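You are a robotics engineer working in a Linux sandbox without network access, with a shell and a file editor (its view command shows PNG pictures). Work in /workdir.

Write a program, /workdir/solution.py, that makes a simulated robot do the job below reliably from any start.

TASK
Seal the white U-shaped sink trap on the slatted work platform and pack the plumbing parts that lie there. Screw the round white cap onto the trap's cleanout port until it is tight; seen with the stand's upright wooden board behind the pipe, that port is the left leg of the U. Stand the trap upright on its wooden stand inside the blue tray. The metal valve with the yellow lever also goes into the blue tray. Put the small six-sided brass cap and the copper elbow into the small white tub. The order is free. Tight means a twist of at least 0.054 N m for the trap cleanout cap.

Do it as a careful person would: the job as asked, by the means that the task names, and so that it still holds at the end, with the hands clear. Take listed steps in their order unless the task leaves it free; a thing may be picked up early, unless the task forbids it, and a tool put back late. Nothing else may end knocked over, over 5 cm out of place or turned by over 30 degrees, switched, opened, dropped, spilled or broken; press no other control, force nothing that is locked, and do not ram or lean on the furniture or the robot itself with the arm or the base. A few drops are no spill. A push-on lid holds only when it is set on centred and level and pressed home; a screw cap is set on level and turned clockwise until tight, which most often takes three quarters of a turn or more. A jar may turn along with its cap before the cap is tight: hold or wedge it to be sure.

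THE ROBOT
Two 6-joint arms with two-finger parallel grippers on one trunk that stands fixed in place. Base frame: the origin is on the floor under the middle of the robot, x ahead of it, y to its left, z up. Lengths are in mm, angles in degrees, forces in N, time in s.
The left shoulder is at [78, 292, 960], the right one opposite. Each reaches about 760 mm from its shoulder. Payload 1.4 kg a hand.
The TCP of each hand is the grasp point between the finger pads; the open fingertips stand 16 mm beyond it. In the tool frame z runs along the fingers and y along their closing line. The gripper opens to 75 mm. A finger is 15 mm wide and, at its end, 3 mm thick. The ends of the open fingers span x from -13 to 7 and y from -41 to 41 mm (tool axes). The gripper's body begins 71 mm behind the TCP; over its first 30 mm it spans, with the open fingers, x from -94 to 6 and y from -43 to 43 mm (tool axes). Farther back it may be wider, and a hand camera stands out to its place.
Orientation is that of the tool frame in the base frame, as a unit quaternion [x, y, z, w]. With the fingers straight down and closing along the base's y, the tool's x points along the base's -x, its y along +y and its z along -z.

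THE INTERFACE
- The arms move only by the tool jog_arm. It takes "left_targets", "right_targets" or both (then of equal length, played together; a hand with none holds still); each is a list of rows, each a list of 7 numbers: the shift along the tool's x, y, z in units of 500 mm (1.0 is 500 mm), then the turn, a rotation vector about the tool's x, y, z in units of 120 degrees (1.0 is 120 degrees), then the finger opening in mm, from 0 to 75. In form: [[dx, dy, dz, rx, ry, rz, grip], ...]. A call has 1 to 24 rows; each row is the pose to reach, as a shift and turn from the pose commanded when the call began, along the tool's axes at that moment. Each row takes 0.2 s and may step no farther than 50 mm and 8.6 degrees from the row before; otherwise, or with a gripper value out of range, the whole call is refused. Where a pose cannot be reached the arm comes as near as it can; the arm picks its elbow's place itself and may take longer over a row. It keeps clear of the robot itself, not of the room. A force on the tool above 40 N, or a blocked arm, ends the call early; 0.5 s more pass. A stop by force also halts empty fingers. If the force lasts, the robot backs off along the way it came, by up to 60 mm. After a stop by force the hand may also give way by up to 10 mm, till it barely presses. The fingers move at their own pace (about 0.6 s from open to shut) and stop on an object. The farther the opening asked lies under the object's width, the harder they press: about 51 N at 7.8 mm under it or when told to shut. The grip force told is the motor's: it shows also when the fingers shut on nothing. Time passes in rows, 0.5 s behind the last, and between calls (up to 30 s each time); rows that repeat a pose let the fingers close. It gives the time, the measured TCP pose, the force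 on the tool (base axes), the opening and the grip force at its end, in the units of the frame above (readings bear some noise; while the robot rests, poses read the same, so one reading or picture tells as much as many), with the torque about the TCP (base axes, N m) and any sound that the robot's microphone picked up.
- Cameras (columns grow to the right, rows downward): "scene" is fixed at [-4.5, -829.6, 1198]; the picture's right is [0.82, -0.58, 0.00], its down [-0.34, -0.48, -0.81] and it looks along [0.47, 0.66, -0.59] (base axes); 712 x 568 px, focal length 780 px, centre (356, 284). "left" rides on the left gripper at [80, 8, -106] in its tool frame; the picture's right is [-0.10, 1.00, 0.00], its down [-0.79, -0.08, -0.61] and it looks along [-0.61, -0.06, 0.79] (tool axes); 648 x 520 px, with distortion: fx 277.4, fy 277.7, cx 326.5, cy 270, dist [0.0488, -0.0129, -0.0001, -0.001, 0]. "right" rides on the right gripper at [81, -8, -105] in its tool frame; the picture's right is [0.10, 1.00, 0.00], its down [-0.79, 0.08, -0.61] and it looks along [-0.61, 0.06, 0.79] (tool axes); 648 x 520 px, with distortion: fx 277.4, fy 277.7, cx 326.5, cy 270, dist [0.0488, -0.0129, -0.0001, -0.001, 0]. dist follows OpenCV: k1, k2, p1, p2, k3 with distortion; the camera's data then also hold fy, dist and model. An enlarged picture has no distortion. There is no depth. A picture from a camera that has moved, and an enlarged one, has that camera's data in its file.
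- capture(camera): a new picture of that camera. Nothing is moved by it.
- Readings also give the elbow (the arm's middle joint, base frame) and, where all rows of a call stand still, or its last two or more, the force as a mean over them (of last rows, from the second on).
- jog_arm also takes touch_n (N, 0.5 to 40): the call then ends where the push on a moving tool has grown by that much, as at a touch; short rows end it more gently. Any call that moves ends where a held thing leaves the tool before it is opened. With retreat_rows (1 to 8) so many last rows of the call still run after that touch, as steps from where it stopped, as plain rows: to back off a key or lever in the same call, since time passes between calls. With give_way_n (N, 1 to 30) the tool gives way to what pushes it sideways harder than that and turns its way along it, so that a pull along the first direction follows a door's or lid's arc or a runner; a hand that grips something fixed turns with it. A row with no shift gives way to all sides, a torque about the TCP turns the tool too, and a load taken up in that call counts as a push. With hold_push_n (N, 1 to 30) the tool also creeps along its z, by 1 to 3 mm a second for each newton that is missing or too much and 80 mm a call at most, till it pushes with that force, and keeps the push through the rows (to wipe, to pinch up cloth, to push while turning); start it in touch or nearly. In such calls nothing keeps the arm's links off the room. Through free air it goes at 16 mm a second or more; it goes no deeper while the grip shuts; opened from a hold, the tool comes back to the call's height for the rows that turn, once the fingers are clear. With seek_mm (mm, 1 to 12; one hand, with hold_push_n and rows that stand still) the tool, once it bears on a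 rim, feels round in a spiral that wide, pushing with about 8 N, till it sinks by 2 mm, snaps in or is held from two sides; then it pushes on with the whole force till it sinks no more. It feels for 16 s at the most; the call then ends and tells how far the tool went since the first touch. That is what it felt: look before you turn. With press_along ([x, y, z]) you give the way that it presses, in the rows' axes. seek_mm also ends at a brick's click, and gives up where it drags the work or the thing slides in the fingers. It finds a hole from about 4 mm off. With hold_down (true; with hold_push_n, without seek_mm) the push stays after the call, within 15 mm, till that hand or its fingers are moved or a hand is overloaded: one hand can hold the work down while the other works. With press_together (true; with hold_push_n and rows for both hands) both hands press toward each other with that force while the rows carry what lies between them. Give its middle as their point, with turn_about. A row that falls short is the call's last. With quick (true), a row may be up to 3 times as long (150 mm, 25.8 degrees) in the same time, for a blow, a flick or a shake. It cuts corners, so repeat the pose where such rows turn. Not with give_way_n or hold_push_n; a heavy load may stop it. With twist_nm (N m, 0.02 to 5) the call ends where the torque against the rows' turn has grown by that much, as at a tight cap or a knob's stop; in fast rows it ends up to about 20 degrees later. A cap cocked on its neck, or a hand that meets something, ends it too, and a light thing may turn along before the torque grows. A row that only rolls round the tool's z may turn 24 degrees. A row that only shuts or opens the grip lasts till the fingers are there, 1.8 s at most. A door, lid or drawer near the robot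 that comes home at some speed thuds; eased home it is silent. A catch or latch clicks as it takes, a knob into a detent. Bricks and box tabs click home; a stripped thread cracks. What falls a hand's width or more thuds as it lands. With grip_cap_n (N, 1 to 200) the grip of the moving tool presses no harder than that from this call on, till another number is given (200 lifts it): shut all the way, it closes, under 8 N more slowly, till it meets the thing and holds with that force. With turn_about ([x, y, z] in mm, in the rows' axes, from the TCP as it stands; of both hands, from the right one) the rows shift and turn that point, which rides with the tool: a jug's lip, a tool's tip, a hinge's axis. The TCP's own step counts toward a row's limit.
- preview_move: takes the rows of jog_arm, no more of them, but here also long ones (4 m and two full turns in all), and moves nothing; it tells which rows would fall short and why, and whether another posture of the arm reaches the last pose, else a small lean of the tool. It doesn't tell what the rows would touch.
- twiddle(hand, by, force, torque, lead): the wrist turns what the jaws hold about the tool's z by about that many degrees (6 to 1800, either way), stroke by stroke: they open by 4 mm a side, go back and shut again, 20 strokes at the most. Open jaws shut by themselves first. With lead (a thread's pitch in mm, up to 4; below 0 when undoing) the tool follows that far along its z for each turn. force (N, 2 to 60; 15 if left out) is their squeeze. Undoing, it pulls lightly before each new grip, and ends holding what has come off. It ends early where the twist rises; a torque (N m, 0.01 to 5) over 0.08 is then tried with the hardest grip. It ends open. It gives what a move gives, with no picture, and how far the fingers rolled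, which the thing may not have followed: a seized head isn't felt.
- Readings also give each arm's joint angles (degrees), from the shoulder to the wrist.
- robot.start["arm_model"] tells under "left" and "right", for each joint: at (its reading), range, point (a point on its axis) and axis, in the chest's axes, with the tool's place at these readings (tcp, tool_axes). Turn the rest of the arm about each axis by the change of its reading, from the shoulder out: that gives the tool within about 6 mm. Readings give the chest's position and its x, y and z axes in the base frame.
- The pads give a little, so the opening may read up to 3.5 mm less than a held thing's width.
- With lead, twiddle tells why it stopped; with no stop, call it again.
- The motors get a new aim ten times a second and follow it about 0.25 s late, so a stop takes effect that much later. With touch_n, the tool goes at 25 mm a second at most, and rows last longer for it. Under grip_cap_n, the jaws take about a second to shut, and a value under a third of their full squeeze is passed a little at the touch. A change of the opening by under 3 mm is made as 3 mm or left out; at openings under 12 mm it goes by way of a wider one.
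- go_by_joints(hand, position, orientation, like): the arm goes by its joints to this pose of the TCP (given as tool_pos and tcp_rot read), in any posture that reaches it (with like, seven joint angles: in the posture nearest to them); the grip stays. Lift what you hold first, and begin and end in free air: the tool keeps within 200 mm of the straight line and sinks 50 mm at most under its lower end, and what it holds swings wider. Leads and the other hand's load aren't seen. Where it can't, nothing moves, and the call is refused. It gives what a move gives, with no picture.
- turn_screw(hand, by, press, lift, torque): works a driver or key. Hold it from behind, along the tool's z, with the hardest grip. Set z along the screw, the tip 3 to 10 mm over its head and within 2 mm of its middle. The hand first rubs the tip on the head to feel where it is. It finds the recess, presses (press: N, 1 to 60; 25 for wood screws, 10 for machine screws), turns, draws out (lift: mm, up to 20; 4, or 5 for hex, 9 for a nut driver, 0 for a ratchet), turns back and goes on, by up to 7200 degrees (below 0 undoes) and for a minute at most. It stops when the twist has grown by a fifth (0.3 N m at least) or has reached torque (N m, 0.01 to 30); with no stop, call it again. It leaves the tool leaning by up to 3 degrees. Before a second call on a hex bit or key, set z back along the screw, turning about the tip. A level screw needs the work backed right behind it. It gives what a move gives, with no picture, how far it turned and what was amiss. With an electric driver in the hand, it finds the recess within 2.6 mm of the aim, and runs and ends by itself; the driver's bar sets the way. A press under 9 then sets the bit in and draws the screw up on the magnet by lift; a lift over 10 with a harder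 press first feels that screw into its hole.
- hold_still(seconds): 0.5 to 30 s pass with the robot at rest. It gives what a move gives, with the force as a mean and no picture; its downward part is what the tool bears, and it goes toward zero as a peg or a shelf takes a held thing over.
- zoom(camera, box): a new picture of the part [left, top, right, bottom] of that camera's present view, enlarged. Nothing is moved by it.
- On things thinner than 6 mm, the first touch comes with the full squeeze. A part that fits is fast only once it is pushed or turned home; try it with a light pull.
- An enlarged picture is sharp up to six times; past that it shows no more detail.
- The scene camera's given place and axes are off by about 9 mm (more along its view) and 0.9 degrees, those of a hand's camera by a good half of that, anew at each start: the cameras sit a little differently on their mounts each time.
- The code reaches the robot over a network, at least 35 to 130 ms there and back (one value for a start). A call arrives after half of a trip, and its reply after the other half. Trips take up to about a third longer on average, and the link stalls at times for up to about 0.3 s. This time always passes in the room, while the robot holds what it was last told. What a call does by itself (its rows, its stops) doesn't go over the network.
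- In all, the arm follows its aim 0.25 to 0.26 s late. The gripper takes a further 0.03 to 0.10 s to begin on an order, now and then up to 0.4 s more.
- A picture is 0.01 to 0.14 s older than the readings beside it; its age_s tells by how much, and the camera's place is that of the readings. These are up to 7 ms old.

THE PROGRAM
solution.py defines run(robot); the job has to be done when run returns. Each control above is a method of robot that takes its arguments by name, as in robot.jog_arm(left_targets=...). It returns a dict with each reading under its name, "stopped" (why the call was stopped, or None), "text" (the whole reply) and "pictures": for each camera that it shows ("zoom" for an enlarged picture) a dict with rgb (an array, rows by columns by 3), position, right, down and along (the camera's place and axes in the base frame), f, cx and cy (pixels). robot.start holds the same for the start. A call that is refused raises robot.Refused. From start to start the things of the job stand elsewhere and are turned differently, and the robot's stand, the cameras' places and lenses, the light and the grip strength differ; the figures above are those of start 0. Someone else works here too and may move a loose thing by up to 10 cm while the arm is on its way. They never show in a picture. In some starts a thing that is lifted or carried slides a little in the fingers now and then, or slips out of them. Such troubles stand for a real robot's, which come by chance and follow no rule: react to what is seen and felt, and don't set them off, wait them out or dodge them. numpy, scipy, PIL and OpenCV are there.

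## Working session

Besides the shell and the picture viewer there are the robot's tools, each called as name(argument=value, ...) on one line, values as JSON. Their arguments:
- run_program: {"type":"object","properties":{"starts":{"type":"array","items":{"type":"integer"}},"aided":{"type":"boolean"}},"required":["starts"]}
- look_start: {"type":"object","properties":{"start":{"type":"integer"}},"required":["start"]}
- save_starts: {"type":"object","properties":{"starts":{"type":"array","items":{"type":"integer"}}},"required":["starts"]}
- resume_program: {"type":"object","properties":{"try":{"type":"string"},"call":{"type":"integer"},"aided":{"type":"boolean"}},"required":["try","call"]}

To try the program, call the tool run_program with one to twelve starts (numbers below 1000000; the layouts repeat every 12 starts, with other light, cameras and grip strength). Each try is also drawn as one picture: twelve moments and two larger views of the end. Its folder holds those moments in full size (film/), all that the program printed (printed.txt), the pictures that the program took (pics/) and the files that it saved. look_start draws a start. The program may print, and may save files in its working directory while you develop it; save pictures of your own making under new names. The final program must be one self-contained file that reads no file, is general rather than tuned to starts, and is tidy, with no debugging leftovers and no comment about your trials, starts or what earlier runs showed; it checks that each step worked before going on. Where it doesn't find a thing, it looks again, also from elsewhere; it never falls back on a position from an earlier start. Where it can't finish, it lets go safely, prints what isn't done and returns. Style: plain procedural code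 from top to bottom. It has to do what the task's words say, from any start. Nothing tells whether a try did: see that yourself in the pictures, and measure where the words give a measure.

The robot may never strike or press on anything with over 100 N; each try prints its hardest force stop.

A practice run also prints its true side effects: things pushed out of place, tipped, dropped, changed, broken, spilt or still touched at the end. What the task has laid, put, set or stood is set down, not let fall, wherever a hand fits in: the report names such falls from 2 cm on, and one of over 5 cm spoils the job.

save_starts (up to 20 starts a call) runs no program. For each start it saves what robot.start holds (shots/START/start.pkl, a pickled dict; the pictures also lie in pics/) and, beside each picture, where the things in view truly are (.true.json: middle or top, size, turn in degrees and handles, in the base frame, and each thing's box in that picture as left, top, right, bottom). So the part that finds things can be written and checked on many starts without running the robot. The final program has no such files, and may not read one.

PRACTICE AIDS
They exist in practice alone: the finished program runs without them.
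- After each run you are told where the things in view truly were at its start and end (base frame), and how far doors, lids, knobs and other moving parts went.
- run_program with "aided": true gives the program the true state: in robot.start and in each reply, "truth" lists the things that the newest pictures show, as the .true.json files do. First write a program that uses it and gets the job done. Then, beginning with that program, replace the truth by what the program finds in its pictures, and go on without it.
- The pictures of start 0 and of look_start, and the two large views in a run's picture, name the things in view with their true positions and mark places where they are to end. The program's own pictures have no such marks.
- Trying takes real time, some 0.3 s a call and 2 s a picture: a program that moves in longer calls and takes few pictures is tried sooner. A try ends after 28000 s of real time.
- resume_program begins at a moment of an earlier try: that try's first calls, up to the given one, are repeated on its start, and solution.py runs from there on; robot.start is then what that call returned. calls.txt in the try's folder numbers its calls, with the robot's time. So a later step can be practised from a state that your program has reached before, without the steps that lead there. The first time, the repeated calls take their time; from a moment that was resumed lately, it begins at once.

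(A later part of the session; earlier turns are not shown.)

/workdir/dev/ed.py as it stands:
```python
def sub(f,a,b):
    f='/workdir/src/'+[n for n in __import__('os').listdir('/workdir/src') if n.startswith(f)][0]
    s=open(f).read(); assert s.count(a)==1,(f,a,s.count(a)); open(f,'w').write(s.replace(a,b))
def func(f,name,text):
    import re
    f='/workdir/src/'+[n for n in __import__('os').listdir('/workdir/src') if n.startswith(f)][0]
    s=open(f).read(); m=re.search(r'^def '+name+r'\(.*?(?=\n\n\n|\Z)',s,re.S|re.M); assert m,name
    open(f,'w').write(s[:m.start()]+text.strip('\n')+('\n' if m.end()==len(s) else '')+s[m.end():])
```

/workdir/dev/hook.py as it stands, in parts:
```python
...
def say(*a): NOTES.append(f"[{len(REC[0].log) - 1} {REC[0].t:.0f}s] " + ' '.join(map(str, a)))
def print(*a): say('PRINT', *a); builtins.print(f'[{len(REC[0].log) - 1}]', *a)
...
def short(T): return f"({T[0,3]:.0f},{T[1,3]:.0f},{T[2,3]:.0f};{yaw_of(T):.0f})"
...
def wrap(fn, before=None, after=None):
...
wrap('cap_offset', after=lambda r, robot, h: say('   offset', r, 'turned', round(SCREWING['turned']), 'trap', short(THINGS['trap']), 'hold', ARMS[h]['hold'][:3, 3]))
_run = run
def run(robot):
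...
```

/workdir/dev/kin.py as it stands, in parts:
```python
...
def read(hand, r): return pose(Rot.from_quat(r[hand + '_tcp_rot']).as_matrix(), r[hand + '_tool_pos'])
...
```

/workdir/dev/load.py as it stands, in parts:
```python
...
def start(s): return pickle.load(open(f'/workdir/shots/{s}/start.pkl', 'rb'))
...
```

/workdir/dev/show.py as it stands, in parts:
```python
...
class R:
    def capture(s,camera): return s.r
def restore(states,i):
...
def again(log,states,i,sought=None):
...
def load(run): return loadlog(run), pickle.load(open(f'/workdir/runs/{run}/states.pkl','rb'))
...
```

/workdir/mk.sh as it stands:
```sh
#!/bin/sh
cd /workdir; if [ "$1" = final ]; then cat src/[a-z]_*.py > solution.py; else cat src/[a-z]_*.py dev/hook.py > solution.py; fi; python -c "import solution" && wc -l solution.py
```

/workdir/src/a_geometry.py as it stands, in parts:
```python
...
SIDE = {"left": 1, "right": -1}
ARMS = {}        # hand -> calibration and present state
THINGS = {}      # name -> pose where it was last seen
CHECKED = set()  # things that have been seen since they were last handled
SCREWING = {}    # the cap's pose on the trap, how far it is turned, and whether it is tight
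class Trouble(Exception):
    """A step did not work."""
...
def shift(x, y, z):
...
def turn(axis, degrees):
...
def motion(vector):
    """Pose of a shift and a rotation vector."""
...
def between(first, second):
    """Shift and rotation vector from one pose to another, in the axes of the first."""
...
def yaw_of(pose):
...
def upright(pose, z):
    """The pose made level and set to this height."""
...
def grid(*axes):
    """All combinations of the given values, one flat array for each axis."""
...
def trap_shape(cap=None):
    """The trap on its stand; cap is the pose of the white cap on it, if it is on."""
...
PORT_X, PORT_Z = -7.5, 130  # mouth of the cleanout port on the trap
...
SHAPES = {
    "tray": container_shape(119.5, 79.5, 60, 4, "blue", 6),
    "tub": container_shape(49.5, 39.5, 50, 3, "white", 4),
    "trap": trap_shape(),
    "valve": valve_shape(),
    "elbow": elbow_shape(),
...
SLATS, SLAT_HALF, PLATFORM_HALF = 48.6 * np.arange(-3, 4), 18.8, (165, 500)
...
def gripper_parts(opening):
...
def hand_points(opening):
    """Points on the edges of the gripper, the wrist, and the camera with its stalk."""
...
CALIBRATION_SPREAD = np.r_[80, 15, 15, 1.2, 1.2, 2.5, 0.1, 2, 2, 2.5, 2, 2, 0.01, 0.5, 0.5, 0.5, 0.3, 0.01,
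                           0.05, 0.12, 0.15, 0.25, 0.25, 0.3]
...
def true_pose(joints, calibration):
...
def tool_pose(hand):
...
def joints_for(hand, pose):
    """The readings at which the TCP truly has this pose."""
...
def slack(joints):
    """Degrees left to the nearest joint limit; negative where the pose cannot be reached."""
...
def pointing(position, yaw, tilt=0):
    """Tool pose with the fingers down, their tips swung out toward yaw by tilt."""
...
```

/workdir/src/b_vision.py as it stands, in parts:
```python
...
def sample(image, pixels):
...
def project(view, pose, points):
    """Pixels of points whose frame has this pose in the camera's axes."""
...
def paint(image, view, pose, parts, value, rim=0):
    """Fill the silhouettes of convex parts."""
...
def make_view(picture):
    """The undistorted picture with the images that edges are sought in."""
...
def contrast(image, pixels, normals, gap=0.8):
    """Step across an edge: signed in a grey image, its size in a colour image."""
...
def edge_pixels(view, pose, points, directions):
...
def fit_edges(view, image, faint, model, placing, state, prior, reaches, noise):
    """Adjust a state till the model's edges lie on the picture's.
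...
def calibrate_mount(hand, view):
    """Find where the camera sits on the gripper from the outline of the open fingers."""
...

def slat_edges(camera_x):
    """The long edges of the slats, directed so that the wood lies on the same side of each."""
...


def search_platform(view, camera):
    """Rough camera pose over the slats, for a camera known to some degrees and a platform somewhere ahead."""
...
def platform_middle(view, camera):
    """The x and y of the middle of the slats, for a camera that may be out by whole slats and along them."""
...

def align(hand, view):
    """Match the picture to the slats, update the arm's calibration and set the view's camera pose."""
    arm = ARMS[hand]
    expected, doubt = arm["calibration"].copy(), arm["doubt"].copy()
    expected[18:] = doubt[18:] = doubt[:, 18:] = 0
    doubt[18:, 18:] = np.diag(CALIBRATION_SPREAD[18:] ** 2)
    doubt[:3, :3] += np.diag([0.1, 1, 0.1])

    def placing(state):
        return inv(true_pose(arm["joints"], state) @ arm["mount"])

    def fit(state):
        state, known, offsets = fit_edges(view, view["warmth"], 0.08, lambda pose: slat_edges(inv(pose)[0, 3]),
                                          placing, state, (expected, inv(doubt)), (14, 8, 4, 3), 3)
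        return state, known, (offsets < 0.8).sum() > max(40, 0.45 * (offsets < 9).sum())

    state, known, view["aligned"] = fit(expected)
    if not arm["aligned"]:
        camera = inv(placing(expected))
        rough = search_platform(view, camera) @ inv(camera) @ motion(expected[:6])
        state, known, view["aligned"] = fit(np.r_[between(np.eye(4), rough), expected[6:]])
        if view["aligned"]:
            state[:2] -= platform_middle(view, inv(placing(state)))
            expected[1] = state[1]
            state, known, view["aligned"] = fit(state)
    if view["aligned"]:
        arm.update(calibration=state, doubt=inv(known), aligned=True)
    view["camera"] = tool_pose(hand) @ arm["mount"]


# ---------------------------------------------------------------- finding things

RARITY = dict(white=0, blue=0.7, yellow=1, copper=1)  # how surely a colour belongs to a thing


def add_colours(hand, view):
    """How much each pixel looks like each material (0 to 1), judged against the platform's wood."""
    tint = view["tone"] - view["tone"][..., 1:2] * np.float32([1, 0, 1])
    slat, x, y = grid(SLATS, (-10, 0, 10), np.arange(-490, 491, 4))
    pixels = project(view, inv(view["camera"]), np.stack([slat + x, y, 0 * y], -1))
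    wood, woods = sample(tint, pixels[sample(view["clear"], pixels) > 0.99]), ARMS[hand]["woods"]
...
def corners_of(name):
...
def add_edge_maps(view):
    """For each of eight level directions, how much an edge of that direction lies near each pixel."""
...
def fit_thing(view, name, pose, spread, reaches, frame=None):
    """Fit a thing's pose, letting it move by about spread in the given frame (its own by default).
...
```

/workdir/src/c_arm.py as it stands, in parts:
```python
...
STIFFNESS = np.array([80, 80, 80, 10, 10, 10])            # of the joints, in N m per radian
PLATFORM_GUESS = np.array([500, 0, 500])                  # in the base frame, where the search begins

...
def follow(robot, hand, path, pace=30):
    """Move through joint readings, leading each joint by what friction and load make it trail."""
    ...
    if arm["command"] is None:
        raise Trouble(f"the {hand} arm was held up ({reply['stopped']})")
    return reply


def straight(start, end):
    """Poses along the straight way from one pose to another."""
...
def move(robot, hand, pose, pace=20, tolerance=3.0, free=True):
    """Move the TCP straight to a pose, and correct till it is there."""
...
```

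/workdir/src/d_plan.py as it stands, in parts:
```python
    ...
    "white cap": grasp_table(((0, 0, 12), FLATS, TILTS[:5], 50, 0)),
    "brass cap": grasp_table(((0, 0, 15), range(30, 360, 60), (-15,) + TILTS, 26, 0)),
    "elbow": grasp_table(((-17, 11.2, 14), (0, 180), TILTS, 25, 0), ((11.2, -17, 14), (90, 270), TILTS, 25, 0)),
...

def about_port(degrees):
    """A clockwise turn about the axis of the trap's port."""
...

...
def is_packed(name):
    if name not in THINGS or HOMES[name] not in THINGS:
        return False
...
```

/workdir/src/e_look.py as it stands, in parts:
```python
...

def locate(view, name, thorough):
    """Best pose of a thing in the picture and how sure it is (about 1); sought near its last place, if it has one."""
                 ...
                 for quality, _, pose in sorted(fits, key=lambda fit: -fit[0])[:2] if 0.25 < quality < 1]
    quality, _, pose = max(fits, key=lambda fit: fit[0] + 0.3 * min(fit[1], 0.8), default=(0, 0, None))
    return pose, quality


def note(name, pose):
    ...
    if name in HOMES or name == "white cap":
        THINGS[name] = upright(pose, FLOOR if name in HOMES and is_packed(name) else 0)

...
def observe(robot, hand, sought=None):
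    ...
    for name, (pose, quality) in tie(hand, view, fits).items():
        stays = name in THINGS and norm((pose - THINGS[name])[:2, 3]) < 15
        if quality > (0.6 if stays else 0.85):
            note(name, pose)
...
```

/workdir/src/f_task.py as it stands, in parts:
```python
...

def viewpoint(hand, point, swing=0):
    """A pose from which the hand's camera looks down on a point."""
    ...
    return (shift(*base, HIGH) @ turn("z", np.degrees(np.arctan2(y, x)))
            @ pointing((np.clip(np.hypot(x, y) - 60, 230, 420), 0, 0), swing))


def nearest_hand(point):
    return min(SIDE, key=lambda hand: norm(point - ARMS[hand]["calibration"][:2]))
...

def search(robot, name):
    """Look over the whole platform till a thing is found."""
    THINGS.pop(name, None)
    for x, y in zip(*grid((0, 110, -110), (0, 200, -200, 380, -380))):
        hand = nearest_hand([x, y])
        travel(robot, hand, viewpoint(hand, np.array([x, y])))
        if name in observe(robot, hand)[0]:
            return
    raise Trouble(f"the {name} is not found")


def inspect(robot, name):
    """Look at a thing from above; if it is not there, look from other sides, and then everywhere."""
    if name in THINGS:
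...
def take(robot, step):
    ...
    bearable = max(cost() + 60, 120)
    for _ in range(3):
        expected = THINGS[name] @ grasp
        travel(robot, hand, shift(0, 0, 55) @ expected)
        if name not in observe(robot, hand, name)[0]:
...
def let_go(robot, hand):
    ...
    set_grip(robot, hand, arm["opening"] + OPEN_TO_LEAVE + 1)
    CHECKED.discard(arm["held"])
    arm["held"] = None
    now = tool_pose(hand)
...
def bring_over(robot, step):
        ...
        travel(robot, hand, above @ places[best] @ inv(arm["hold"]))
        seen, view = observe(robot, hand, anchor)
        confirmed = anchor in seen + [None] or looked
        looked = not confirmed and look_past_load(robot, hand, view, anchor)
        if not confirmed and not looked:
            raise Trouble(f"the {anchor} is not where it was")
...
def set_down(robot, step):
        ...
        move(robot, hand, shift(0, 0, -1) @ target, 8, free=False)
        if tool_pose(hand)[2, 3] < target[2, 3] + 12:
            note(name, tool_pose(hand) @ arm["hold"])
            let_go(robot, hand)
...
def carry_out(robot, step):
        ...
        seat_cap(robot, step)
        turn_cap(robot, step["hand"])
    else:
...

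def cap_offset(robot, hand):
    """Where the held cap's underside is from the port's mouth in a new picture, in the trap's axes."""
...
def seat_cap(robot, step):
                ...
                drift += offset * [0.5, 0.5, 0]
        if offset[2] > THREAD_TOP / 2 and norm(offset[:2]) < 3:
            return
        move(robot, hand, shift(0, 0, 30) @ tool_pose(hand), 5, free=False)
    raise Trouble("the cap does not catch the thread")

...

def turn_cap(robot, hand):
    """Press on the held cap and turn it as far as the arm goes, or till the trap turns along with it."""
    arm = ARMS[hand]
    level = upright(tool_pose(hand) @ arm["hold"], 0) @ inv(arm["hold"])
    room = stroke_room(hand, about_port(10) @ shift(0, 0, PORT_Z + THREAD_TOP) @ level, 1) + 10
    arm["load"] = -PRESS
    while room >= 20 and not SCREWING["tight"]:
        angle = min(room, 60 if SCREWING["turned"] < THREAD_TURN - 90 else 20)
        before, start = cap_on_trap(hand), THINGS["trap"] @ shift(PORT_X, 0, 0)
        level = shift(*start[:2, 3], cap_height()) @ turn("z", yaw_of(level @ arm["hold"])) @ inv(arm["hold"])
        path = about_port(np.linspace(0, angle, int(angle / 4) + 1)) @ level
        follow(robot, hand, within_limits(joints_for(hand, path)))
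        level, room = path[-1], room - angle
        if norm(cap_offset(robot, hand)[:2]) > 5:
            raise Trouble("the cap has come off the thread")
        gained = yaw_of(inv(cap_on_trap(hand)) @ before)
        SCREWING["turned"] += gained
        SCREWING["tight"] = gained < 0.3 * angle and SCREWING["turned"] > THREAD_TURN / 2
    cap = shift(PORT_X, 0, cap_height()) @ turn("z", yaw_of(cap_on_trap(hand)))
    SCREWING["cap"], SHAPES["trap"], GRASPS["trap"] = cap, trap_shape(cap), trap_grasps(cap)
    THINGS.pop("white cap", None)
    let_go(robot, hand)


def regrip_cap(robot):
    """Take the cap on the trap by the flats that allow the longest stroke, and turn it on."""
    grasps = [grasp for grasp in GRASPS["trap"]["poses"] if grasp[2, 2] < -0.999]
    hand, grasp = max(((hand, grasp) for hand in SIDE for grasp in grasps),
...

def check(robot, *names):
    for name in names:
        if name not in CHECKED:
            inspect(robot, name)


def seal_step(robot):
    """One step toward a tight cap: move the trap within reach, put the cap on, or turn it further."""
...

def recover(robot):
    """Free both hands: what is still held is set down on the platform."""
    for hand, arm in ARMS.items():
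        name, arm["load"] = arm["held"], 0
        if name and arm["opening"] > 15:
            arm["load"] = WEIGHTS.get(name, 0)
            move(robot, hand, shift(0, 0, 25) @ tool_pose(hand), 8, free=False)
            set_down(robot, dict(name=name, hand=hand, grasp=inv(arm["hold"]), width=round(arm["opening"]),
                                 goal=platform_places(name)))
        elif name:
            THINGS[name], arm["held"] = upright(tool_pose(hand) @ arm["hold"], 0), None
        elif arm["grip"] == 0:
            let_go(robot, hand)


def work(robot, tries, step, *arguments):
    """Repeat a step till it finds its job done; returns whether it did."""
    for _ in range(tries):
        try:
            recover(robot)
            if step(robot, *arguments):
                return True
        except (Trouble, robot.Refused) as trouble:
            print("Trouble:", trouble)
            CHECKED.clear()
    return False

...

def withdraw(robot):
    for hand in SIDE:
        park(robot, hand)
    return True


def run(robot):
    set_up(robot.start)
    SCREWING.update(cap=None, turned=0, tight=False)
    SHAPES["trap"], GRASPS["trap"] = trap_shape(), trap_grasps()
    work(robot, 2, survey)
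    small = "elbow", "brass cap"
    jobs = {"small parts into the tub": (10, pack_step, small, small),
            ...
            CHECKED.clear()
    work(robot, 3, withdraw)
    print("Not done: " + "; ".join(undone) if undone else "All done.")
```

```bash
cd /workdir; sed -n 12,30p runs/017_start24/notes.txt | cut -c1-200; echo; sed -n 32,38p runs/017_start31/notes.txt| cut -c1-200; sed -n 88,104p runs/017_start31/notes.txt| cut -c1-200; cat > /tmp/a.py <<'E'
exec(open('/workdir/dev/show.py').read().split("if __name__")[0])
for run,calls,name in (('017_start24',(64,73),'brass cap'),('017_start31',(111,),'white cap'),('017_start31',(200,206),'trap')):
  log,states=load(run)
  for i in calls:
    restore(states,i); hand=log[i][1]['camera']; tool=shift(0,0,-55)@tool_pose(hand); G=GRASPS[name]
    k=norm(between(THINGS[name]@G['poses'],tool),axis=1).argmin()
    for j in range(2):
        T=THINGS[name]@G['poses'][k]
        print(run,i,j,joints_for(hand,T),strain(hand,T),strain(hand,shift(0,0,70)@T),clearance(obstacle_map(THINGS,name),T[None],hand_points(int(G['widths'][k])+18)))
        if j==0: again(log,states,i,name)
E
python /tmp/a.py
```

```text
[40 80s] TAKE brass cap left w 26 tilt 0 cost 177 -> None
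[44 89s] look l (-146,283,76;-127)  brass cap | tub=0.98 valve=1.20 brass=1.04(-147,282,0;21)
[47 94s] held 28.4 51.1 [-0.4 -0.   0.8]
[50 98s] look l (-51,197,46;-105)   | tub=0.68 white=0.62 valve=1.13
[50 98s] place (-49,196,0;45) (-49,196,0;45)
[53 103s] LET GO brass cap (-48,196,0;45) 28.4
[59 115s] look l (-104,220,199;157)  brass cap | trap=0.99 tub=1.02 white=1.00 valve=1.19 elbow=0.63 brass=1.07(-52,195,0;45)
[59 115s] TAKE brass cap left w 26 tilt 45 cost 104 -> tub
[64 126s] look l (-51,201,76;75)  brass cap | trap?=0.53 white=0.94 valve=1.20 brass=0.98(-14,129,0;26)
[64 126s] PRINT Trouble: the brass cap has to be taken another way
[68 136s] look l (-7,331,199;177)  elbow | tub=1.03 white=0.97 valve=1.08 elbow=1.22(107,307,-0;74) brass=1.13
[68 136s] TAKE brass cap left w 26 tilt 34 cost 166 -> tub
[73 148s] look l (-10,133,75;54)  brass cap | trap?=0.51(-98,10,0;-161) white=0.95 valve=1.00 brass=0.94(-14,124,0;18)
[73 148s] PRINT Trouble: the brass cap has to be taken another way
[77 158s] look l (-10,315,199;174)  elbow | tub=1.05 white=1.00 valve=1.09 elbow=1.18(110,329,-0;170) brass=1.11
[77 158s] TAKE brass cap left w 26 tilt 0 cost 172 -> None
[82 171s] look l (-13,128,79;46)  brass cap | trap=1.00 white=1.01 valve=1.11 brass=1.11(-14,125,0;17)
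[85 176s] held 28.4 50.6 [-1.3  0.   0.1]
[88 181s] look l (-53,196,45;75)   | white=0.98 valve=1.12

[101 232s] LET GO valve (25,-205,9;-121) 33.2
[107 244s] look r (-84,-202,200;179)  valve | tray=1.05 trap=1.01 white=1.03 valve=0.84(19,-203,0;-122)
[107 244s] TAKE white cap right w 50 tilt 27 cost 49 -> trap
[111 253s] look r (-85,79,73;-116)  white cap | tub=0.83 white=0.99(-83,88,-0;-0)
[111 253s] PRINT Trouble: the white cap has to be taken another way
[114 260s] look r (-148,-64,200;-159)  trap | tray=0.88 trap=0.99(-89,-48,0;-106) white=1.06 valve=0.78
[114 260s] TAKE white cap right w 50 tilt 20 cost 83 -> trap
[192 414s]    offset [-0.1  0.5 -0.6] turned 525 trap (-91,-42,0;-110) hold [ 0.8 -0.  16. ]
[194 417s] look r (-89,-35,145;-130)   | tray?=0.31 trap=1.01 valve?=0.32
[194 417s]    offset [-0.4 -0.1 -0.8] turned 538 trap (-95,-42,0;-130) hold [ 0.8  0.  16.1]
[194 417s] LET GO white cap (-90,-36,129;72) 49.0
[197 422s] TAKE trap right w 50 tilt 40 cost 30 -> tray
[200 428s] look r (-94,-40,197;-131)  trap | trap=0.89(-86,-31,0;51)
[200 428s] PRINT Trouble: the trap has to be taken another way
[203 433s] look r (-141,-53,211;-158)  trap | tray=0.88 trap=0.99(-93,-38,0;-130) valve=0.80
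[203 433s] TAKE trap right w 50 tilt 40 cost 27 -> tray
[206 440s] look r (-93,-40,198;-130)  trap | trap=0.89(-86,-31,0;50)
[206 440s] PRINT Trouble: the trap has to be taken another way
[210 446s] look r (-142,-56,199;-158)  trap | tray=0.68 trap=1.00(-94,-43,-1;-130) valve=0.80
[210 446s] TAKE trap right w 50 tilt 40 cost 30 -> tray
[215 455s] look r (-96,-42,197;-130)  trap | trap=0.86(-95,-43,0;-130)
[220 463s] held 49.0 57.7 [ 1.3 -0.  -0.1]
[225 472s] look r (112,-229,218;178) NOT-ALIGNED tray |
[228 477s] look r (-91,-376,231;178)  tray | tray=0.98(89,-235,0;-3) valve?=0.55
017_start24 64 0 [-11.    89.57  74.01  16.87 -44.93  95.46] 0.0 0.0 [34.]
017_start24 64 1 [-18.94    nan    nan    nan -43.36 111.29] inf 11.52378416690317 [17.]
017_start24 73 0 [-22.6  108.49  22.83  53.93 -33.   106.36] 28.975994870165046 4.105369463434011 [35.]
017_start24 73 1 [-23.21    nan    nan    nan -32.22 111.84] inf 13.166858912492678 [29.]
017_start31 111 0 [ 30.81  91.59  63.73   3.33  16.12 -32.96] 1.032828033611536 0.0 [5.]
017_start31 111 1 [ 30.95  91.81  63.07   4.27  17.2  -35.16] 1.114238198891516 0.0 [1.]
017_start31 200 0 [ 14.91  58.9  115.25 -27.41  22.88 -29.73] 0.0 0.0 [99.]
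017_start31 200 1 [ 24.94    nan    nan    nan -14.05 157.19] inf inf [99.]
017_start31 206 0 [ 15.42  58.91 114.78 -26.97  22.54 -29.68] 0.0 0.0 [99.]
017_start31 206 1 [ 24.88    nan    nan    nan -13.74 157.68] inf inf [99.]
```

```bash
cd /workdir; wc -l src/* | tail -1; ls /tmp/var*.py
python dev/show.py 017_start31 200 215 225 228
```

```text
 1490 total
/tmp/var1.py
/tmp/var2.py
/tmp/var3.py
```

View /workdir/m.png

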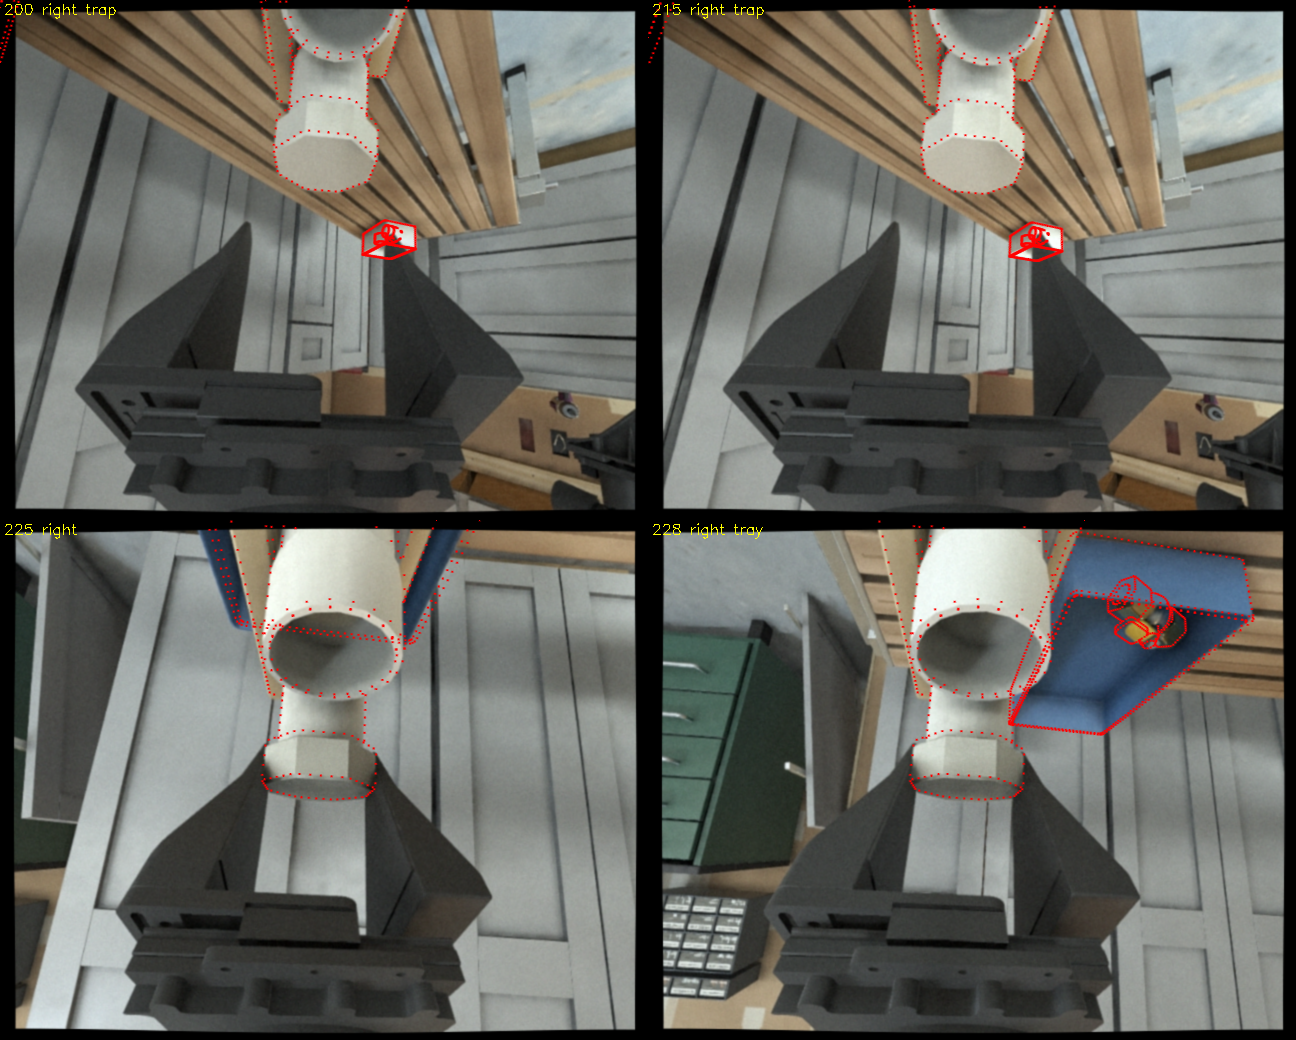

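```bash
cd /workdir; cp -r src dev/src_v2; cat > /tmp/e.py <<'E'
exec(open('/workdir/dev/ed.py').read())
func('b','slat_edges','''
def slat_edges(eye):
    """The slats' long edges that show well from the eye, directed so that the wood lies on the same side of each."""
    slat, side, angle = grid(SLATS, (-1, 1), np.radians(np.arange(-70, 70.1, 1.25)))
    x = slat + side * SLAT_HALF
    y = eye[1] + np.hypot(x - eye[0], eye[2]) * np.tan(angle)
    near = side * (eye[0] - x) > 0  # a rounded edge shows lower on the camera's side
    keep = (abs(y) < PLATFORM_HALF[1] - 5) & (abs(x - eye[0]) < 3.2 * eye[2]) & ~(near & (abs(x) > SLATS[-1]))
    return np.stack([x, y, -1.0 - near], -1)[keep], np.outer(side, [0, 1, 0])[keep]
''')
func('b','align','''
def align(hand, view):
    """Match the picture to the slats, update the arm's calibration and set the view's camera pose."""
    arm, bare = ARMS[hand], dict(view, clear=view["clear"].copy())
    expected, doubt = arm["calibration"].copy(), arm["doubt"].copy()
    expected[18:] = doubt[18:] = doubt[:, 18:] = 0
    doubt[18:, 18:] = np.diag(CALIBRATION_SPREAD[18:] ** 2)
    doubt[:3, :3] += np.diag([0.1, 1, 0.1])

    def placing(state):
        return inv(true_pose(arm["joints"], state) @ arm["mount"])

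    def fit(state, reaches=(14, 8, 4, 3)):
        state, known, offsets = fit_edges(bare, view["warmth"], 0.08, lambda pose: slat_edges(inv(pose)[:3, 3]),
                                          placing, state, (expected, inv(doubt)), reaches, 3)
        matched = (offsets < 0.8).sum()
        return state, known, matched * (matched > max(40, 0.45 * (offsets < 9).sum()))

    camera = inv(placing(expected))
    if arm["aligned"]:
        for name in THINGS.keys() - {arm["held"]}:
            paint(bare["clear"], view, inv(camera) @ THINGS[name], corners_of(name), 0, 2)
        draws = np.random.default_rng(0).normal(size=(1000, len(expected))) * np.linspace(0, 1.5, 1000)[:, None]
        guesses = expected + draws @ np.linalg.cholesky(doubt).T
        points, directions = slat_edges(camera[:3, 3])
        pixels, normals = edge_pixels(view, inv(camera), points, directions)
        seen = np.flatnonzero(sample(bare["clear"], pixels) > 0.99)[::3]
        steps = contrast(view["warmth"], project(view, placing(guesses), points[seen]), normals[seen], 1.5)
        best = guesses[steps.clip(-0.2, 0.2).sum(1).argmax()]
        state, known, matched = max(fit(expected), fit(best, (4, 3, 2, 2)), key=lambda result: result[2])
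    else:
        rough = search_platform(view, camera) @ inv(camera) @ motion(expected[:6])
        state, known, matched = fit(np.r_[between(np.eye(4), rough), expected[6:]])
        if matched:
            state[:2] -= platform_middle(view, inv(placing(state)))
            expected[1] = state[1]
            state, known, matched = fit(state)
    if matched:
        arm.update(calibration=state, doubt=inv(known), aligned=True)
    view.update(aligned=bool(matched), camera=tool_pose(hand) @ arm["mount"])
''')
sub('d','''grasp_table(((0, 0, 15), range(30, 360, 60),''','''grasp_table(((0, 0, 15), range(0, 360, 60),''')
func('e','look','''
def mask_hand(hand, view):
    """Mark the parts of a view that the gripper and its load hide."""
    arm = ARMS[hand]
    paint(view["clear"], view, inv(arm["mount"]), gripper_parts(arm["opening"]), 0, 3)
    view["unladen"] = view["clear"].copy()
    if arm["held"]:
        paint(view["clear"], view, inv(arm["mount"]) @ arm["hold"], corners_of(arm["held"]), 0, 3)


def follow_slide(hand, view):
    """Correct where the held thing sits, if the picture shows that it has slid in the fingers."""
    arm, tool = ARMS[hand], tool_pose(hand)
    expected = tool @ arm["hold"]
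    fits = [fit_thing(dict(view, clear=view["unladen"]), arm["held"], shift(0, 0, -slide) @ expected,
                      [4, 0.5, 4, 0.5, 3, 0.5], (4, 3, 2, 1), tool) for slide in (0, 6, 12)]
    pose, score, _ = max(fits, key=lambda fit: fit[1])
    if score > 0.9 * TYPICAL_SCORE[arm["held"]] and norm(between(expected, pose)) > 6:
        arm["hold"] = inv(tool) @ pose


def look(robot, hand):
    """A new picture of a hand's camera, matched to the platform."""
    view = make_view(robot.capture(camera=hand)["pictures"][hand])
    if not ARMS[hand]["aligned"]:
        calibrate_mount(hand, view)
    mask_hand(hand, view)
    align(hand, view)
    add_colours(hand, view)
    add_edge_maps(view)
    if ARMS[hand]["held"]:
        follow_slide(hand, view)
    return view
''')
sub('e','''    quality, _, pose = max(fits, key=lambda fit: fit[0] + 0.3 * min(fit[1], 0.8), default=(0, 0, None))
    return pose, quality
''','''    quality, _, pose = max(fits, key=lambda fit: fit[0] + 0.3 * min(fit[1], 0.8) + 0.15 * stays(name, fit[2]),
                           default=(0, 0, None))
    return pose, quality


def glimpse(view, name):
    """A rough pose for a thing that lies askew in its container, if enough of its colour shows in there."""
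    opening, camera = np.zeros_like(view["clear"]), view["camera"]
    paint(opening, view, inv(camera) @ THINGS[HOMES[name]], corners_of(HOMES[name])[1:], 1)
    rows, columns = np.nonzero(opening * view["clear"] * view["colours"][SHAPES[name]["colour"]] > 0.6)
    if len(rows) * ((inv(camera) @ THINGS[name])[2, 3] / view["focal"][0]) ** 2 > 200:
        ray = camera[:3, :3] @ np.r_[(np.median([columns, rows], axis=1) - view["centre"]) / view["focal"], 1]
        return shift(*(camera[:3, 3] - ray * (camera[2, 3] - 20) / ray[2])) @ turn("z", yaw_of(THINGS[name]))
''')
sub('e','''def locate(view, name, thorough):''','''def stays(name, pose):
    """Whether a pose is about the one in which the thing was last seen."""
    if name not in THINGS:
        return False
    repeat, step = SHAPES[name]["repeat"], inv(THINGS[name]) @ pose
    return norm(step[:2, 3]) < 15 and abs((yaw_of(step) + repeat / 2) % repeat - repeat / 2) < 35


def locate(view, name, thorough):''')
sub('e','''        stays = name in THINGS and norm((pose - THINGS[name])[:2, 3]) < 15
        if quality > (0.6 if stays else 0.85):''','''        if quality > (0.6 if stays(name, pose) else 0.85):''')
func('f','search','''
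def search(robot, name):
    """Look over the whole platform till a thing is found; till then its last place stays an obstacle."""
    for x, y in zip(*grid((0, 110, -110), (0, 200, -200, 380, -380))):
        hand = min(SIDE, key=lambda hand: norm([x, y] - ARMS[hand]["calibration"][:2]))
        travel(robot, hand, viewpoint(hand, np.array([x, y])))
        last = THINGS.pop(name, None)
        if name in observe(robot, hand)[0]:
            return
        if last is not None:
            THINGS[name] = last
    raise Trouble(f"the {name} is not found")
''')
func('f','nearest_hand','''
def outlooks(robot, hand, name):
    """Poses from which a hand may look at a thing, each after its merit; a load stays level and over the platform."""
    arm, now, obstacles = ARMS[hand], tool_pose(hand), obstacle_map(THINGS, ARMS[hand]["held"])
    around = np.arange(-250, 251, 50)
    places = spots(THINGS[name][0, 3] + around, THINGS[name][1, 3] + around, [0], range(0, 360, 30))
    stances = pointing((0, 0, HIGH), 0, [-15, 0, 20])
    if arm["held"]:
        places = places[(abs(places[:, :2, 3]) < np.subtract(PLATFORM_HALF, 40)).all(1)]
        stances = shift(-now[0, 3], -now[1, 3], [15, 60]) @ now
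    poses = (places[:, None] @ stances).reshape(-1, 4, 4)
    poses = poses[slack(joints_for(hand, poses)) > 4]
    poses = poses[clearance(obstacles, shift(0, 0, -12) @ poses, moving_points(hand)) > 15]
    view, cameras = make_view(robot.start["pictures"][hand]), poses @ arm["mount"]
    mask_hand(hand, view)
    in_view = sample(cv2.blur(view["clear"], (31, 31), borderType=cv2.BORDER_CONSTANT),
                     project(view, inv(cameras) @ THINGS[name], SHAPES[name]["points"][::5])).mean(1)
    lines = np.repeat([shift(0, 0, 15) @ THINGS[name]], len(poses), 0)
    lines[:, :, 2] = (cameras - lines)[:, :, 3]
    gaps = clearance(obstacle_map(THINGS, name), lines, np.outer(np.linspace(0, 0.7, 60), [0, 0, 1]))
    effort = abs(joints_for(hand, poses) - arm["joints"]).max(1) - abs(arm["joints"] - rest_joints(hand)).max()
    merits = in_view + np.minimum(gaps, 20) / 40 - norm(lines[:, :, 2], axis=1) / 1000 - effort / 900
    return [(merit, hand, pose, camera[:3, 3]) for merit, pose, camera in zip(merits, poses, cameras)]


def look_at(robot, name):
    """Look at a thing's last place from up to three sides, with the laden hand if there is one; tells if it is there."""
    hands = [hand for hand, arm in ARMS.items() if arm["held"]] or SIDE
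    options, rough = [option for hand in hands for option in outlooks(robot, hand, name)], None
    for _ in range(3):
        if options:
            _, hand, pose, eye = max(options, key=lambda option: option[0])
            travel(robot, hand, pose)
            seen, view = observe(robot, hand, name)
            if name in seen:
                return True
            if name != "trap" and is_packed(name) and rough is None:
                rough = glimpse(view, name)
            options = [option for option in options if norm(option[3] - eye) > 110]
    if rough is not None:
        note(name, rough)
        CHECKED.add(name)
    return rough is not None
''')
func('f','inspect','''
def check(robot, *names):
    """Make sure of the places of things that have not been seen since they were last handled."""
    for name in names:
        if name not in CHECKED and not (name in THINGS and look_at(robot, name)):
            search(robot, name)
''')
sub('f','''def check(robot, *names):
    for name in names:
        if name not in CHECKED:
            inspect(robot, name)


''','')
sub('f','''def viewpoint(hand, point, swing=0):''','''def viewpoint(hand, point):''')
sub('f','''0, 0), swing))''','''0, 0), 0))''')
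import re
s=open('/workdir/src/f_task.py').read(); s=re.sub(r'def look_past_load\(.*?\n\n\n','',s,flags=re.S); open('/workdir/src/f_task.py','w').write(s)
sub('f','''        seen, view = observe(robot, hand, anchor)
        confirmed = anchor in seen + [None] or looked
        looked = not confirmed and look_past_load(robot, hand, view, anchor)
''','''        confirmed = anchor in observe(robot, hand, anchor)[0] + [None] or looked
        looked = not confirmed and look_at(robot, anchor)
''')
sub('f','''    CHECKED.discard(arm["held"])
''','''    CHECKED.clear()
''')
sub('f','''    for _ in range(3):
        target = bring_over(robot, step) @ inv(arm["hold"])
''','''    for highest in (0, 22, 35):
        place = bring_over(robot, step)
        target = place @ inv(arm["hold"])
''')
sub('f','''        if tool_pose(hand)[2, 3] < target[2, 3] + 12:
''','''        if (tool_pose(hand) @ arm["hold"])[2, 3] < max(place[2, 3] + 12, highest * (name != "trap")):
''')
sub('d','''    if name not in THINGS or HOMES[name] not in THINGS:''','''    if name not in THINGS or HOMES.get(name) not in THINGS:''')
sub('e','''FLOOR if name in HOMES and is_packed(name) else 0''','''FLOOR if is_packed(name) else 0''')
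E
python /tmp/e.py && ./mk.sh && python - <<'E'
import pickle,re
for s in range(24,36):
    log=pickle.load(open(f'/workdir/runs/017_start{s}/log.pkl','rb')); notes=open(f'/workdir/runs/017_start{s}/notes.txt').read()
    a=int(re.findall(r'\[(\d+) \d+s\] LET GO white cap',notes)[-1]); out=[]
    for i in range(a-3,len(log)):
        r=log[i][2]
        if not isinstance(r,dict): continue
        t={x['name']:x for x in r.get('truth') or [] if 'yaw' in x}
        if 'sink trap' in t and 'trap cleanout cap' in t:
            d=round((t['trap cleanout cap']['yaw']-t['sink trap']['yaw'])%360)
            if not out or out[-1][1]!=d: out.append((i-a,d))
    print(s,out[:12])
E
```

```text
1609 solution.py
24 [(-3, 187), (10, 188), (11, 187), (12, 188), (16, 187)]
25 [(-3, 183), (-1, 179), (10, 180), (23, 179), (26, 180), (29, 179), (30, 180), (32, 179)]
26 [(-3, 181), (-1, 180), (18, 179), (19, 180)]
27 [(-3, 220), (-1, 216), (3, 217), (21, 216)]
28 [(-3, 179), (-1, 180), (11, 179), (13, 180)]
29 [(-3, 180), (1, 181), (11, 180)]
30 [(-3, 183), (-1, 181), (13, 180), (14, 181), (16, 180), (19, 181), (24, 180)]
31 [(-3, 202), (1, 203), (30, 202), (39, 203)]
32 [(-3, 180), (11, 179), (12, 180), (13, 179), (16, 180), (17, 179), (19, 180)]
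33 [(-3, 188), (16, 189), (17, 188), (19, 189), (20, 188)]
34 [(-3, 182), (-1, 181), (14, 180), (15, 181)]
35 [(-3, 204), (-1, 202), (1, 203), (11, 202), (13, 203), (14, 202), (18, 203), (20, 202)]
```

```bash
cd /workdir; cat > /tmp/e.py <<'E'
exec(open('/workdir/dev/ed.py').read())
sub('f','''    CHECKED.clear()
    arm["held"] = None
''','''    CHECKED.difference_update([arm["held"], HOMES.get(arm["held"])])
    arm["held"] = None
''')
sub('c','''        raise Trouble(f"the {hand} arm was held up ({reply['stopped']})")
''','''        raise Trouble(f"the {hand} arm was held up ({reply['stopped']})")
    if arm["held"] and arm["opening"] < EMPTY:
        raise Trouble(f"the {arm['held']} has slipped out")
''')
sub('c','''PLATFORM_GUESS =''','''EMPTY = 15                                                # fingers that shut farther than this hold nothing
PLATFORM_GUESS =''')
sub('f','''def cap_offset(robot, hand):''','''def note_cap(hand):
    """Record that the cap in this hand sits on the trap; with no hand, that the port is open."""
    cap = hand and shift(PORT_X, 0, cap_height()) @ turn("z", yaw_of(cap_on_trap(hand)))
    SCREWING["cap"], SHAPES["trap"], GRASPS["trap"] = cap, trap_shape(cap), trap_grasps(cap)
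    THINGS.pop("white cap", None)
    if hand is None:
        SCREWING.update(turned=0, tight=False)


def cap_offset(robot, hand):''')
sub('f','''        if offset[2] > THREAD_TOP / 2 and norm(offset[:2]) < 3:
            return
''','''        if offset[2] > THREAD_TOP / 2 and norm(offset[:2]) < 3:
            note_cap(hand)
            return
''')
func('f','turn_cap','''
def turn_cap(robot, hand):
    """Press on the held cap and turn it as far as the arm goes, or till the trap turns along with it."""
    arm = ARMS[hand]
    yaw = yaw_of(tool_pose(hand) @ arm["hold"])

    def tool_on_port():
        return shift(*port_axis(), cap_height()) @ turn("z", yaw) @ inv(arm["hold"])

    room = stroke_room(hand, about_port(10) @ tool_on_port(), 1) + 10
    arm["load"] = -PRESS
    while room >= 20 and not SCREWING["tight"]:
        angle = min(room, 60 if SCREWING["turned"] < THREAD_TURN - 90 else 20)
        trap, cap = THINGS["trap"], cap_on_trap(hand)
        path = about_port(np.linspace(0, angle, int(angle / 4) + 1)) @ tool_on_port()
        follow(robot, hand, within_limits(joints_for(hand, path)))
        yaw, room = yaw - angle, room - angle
        cap_offset(robot, hand)
        gained, along = yaw_of(inv(cap_on_trap(hand)) @ cap), yaw_of(inv(THINGS["trap"]) @ trap)
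        SCREWING["turned"] += gained
        SCREWING["tight"] = along > max(10, 2.5 * gained) and SCREWING["turned"] > THREAD_TURN / 2
        if SCREWING["turned"] > 2 * THREAD_TURN:
            note_cap(None)
            raise Trouble("the cap turns without taking the thread")
    note_cap(hand)
    let_go(robot, hand)
''')
func('d','about_port','''
def port_axis():
    return (THINGS["trap"] @ shift(PORT_X, 0, 0))[:2, 3]


def about_port(degrees):
    """A clockwise turn about the axis of the trap's port."""
    axis = shift(*port_axis(), 0)
    return axis @ turn("z", -np.asarray(degrees, float)) @ inv(axis)
''')
func('f','recover','''
def recover(robot):
    """Free both hands: a cap on its thread stays there, anything else that is held is set down on the platform."""
    for hand, arm in ARMS.items():
        name = arm["held"]
        if name:
            set_grip(robot, hand, 0)
        if name == "white cap" and SCREWING["cap"] is not None:
            note_cap(hand)
            let_go(robot, hand)
        elif name and arm["opening"] > EMPTY:
            arm["load"] = WEIGHTS.get(name, 0)
            move(robot, hand, shift(0, 0, 25) @ tool_pose(hand), 8, free=False)
            set_down(robot, dict(name=name, hand=hand, grasp=inv(arm["hold"]), width=round(arm["opening"]),
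                                 goal=platform_places(name)))
        elif name:
            THINGS[name] = upright(tool_pose(hand) @ arm["hold"], 0)
            arm.update(held=None, load=0)
        if arm["grip"] == 0:
            let_go(robot, hand)
    return True
''')
func('f','work','''
def attempt(robot, step, *arguments):
    try:
        return step(robot, *arguments)
    except (Trouble, robot.Refused) as trouble:
        print("Trouble:", trouble)
        CHECKED.clear()


def work(robot, tries, step, *arguments):
    """Repeat a step till it finds its job done; returns whether it did."""
    return any(attempt(robot, recover) and attempt(robot, step, *arguments) for _ in range(tries))
''')
func('f','withdraw','''
def withdraw(robot):
    """Clear the hands; what could not be put anywhere else is lowered where it hangs."""
    for hand, arm in ARMS.items():
        if arm["held"]:
            now = tool_pose(hand)
            lowered = shift(0, 0, -(now @ arm["hold"])[2, 3]) @ now
            attempt(robot, follow, hand, within_limits(joints_for(hand, straight(now, lowered))), 8)
            let_go(robot, hand)
        park(robot, hand)
    return True
''')
sub('f','''    SCREWING.update(cap=None, turned=0, tight=False)
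    SHAPES["trap"], GRASPS["trap"] = trap_shape(), trap_grasps()
''','''    note_cap(None)
''')
sub('f','''    work(robot, 3, withdraw)
''','''    if not work(robot, 3, withdraw):
        attempt(robot, withdraw)
''')
s=open('/workdir/dev/hook.py').read()
s=s.replace("_run = run","wrap('glimpse', after=lambda r, view, n: say('glimpse', n, r is not None and short(r)))\n_fs = follow_slide\ndef follow_slide(hand, view):\n    h = ARMS[hand]['hold']; _fs(hand, view)\n    if h is not ARMS[hand]['hold']: say('SLID', ARMS[hand]['held'], (ARMS[hand]['hold'] - h)[:3, 3], between(h, ARMS[hand]['hold'])[3:])\n_run = run")
open('/workdir/dev/hook.py','w').write(s)
E
python /tmp/e.py && ./mk.sh && cat > /tmp/a.py <<'E'
exec(open('/workdir/dev/show.py').read().split("if __name__")[0])
ims=[]
for run,i,name in (('017_start24',None,'valve'),('017_start29',82,'brass cap'),('017_start29',82,'tub'),('017_start31',225,'tray'),('017_start31',107,'white cap')):
    log,states=load(run); i=i or min(k for k in states if k>275); restore(states,i); rob=R(); rob.start=log[0][2]
    t=time.time(); hands=[h for h in SIDE if ARMS[h]['held']] or SIDE
    o=[x for h in hands for x in outlooks(rob,h,name)]; print(run,name,THINGS[name][:2,3],len(o),round(time.time()-t,1))
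    for _ in range(3):
        m,h,p,eye=max(o,key=lambda x:x[0]); print('  ',round(m,2),h,p[:3,3].round(),round(yaw_of(p)),round(np.degrees(np.arccos(-p[2,2]))),eye.round()); o=[x for x in o if norm(x[3]-eye)>110]
n=0
for s in range(24,36):
    log,states=load(f'017_start{s}')
    for i in sorted(states):
        h=log[i][1]['camera']; nm=states[i][0][h]['held']
        if nm and (nm!='white cap' or i%3==0):
            restore(states,i); h0=ARMS[h]['hold']; rob=R(); rob.r=log[i][2]; look(rob,h); n+=1
            if ARMS[h]['hold'] is not h0: print(s,i,nm,(ARMS[h]['hold']-h0)[:3,3].round(),between(h0,ARMS[h]['hold'])[3:].round())
print(n)
E
python /tmp/a.py
```

```text
1647 solution.py
017_start24 valve [ 109.44 -417.86] 983 0.6
   1.25 right [  59. -368.  200.] -150 20 [ -35. -430.  269.]
   1.2 right [  59. -318.  200.] -90 15 [  66. -370.  321.]
   1.18 right [ -41. -418.  200.] -150 20 [-135. -480.  269.]
017_start29 brass cap [132.03 331.3 ] 1087 0.4
   1.19 left [ 82. 231. 200.] 150 20 [-14. 297. 275.]
   1.12 left [ 32. 431. 200.] -150 0 [-45. 397. 310.]
   1.09 left [ 82. 331. 200.] -90 20 [ 73. 215. 275.]
017_start29 tub [113.86 308.06] 1221 0.5
   0.74 left [ 64. 258. 200.] 150 20 [-32. 324. 275.]
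   0.72 left [114. 358. 200.] 150 20 [ 18. 424. 275.]
   0.71 left [114. 258. 200.] -150 20 [  9. 208. 275.]
017_start31 tray [  87.33 -229.27] 555 0.2
   0.98 right [-113. -429.  233.] 178 41 [-235. -428.  265.]
   0.83 right [-13.  21. 233.] 148 41 [-118.   83.  265.]
   0.8 right [-113.   21.  233.] 178 41 [-235.   22.  265.]
017_start31 white cap [-83.77  88.36] 2460 0.5
   1.24 right [-84.  38. 200.] 180 20 [-188.   35.  272.]
   1.23 right [-34. -12. 200.] -150 20 [-122.  -67.  272.]
   1.21 right [-134.  138.  200.] 180 20 [-238.  135.  272.]
24 108 brass cap [-5.  0.  5.] [-1.  2.  0.]
29 32 elbow [ 3. -0.  8.] [5. 0. 0.]
30 50 brass cap [-4.  0.  6.] [-0. -0.  0.]
144
```

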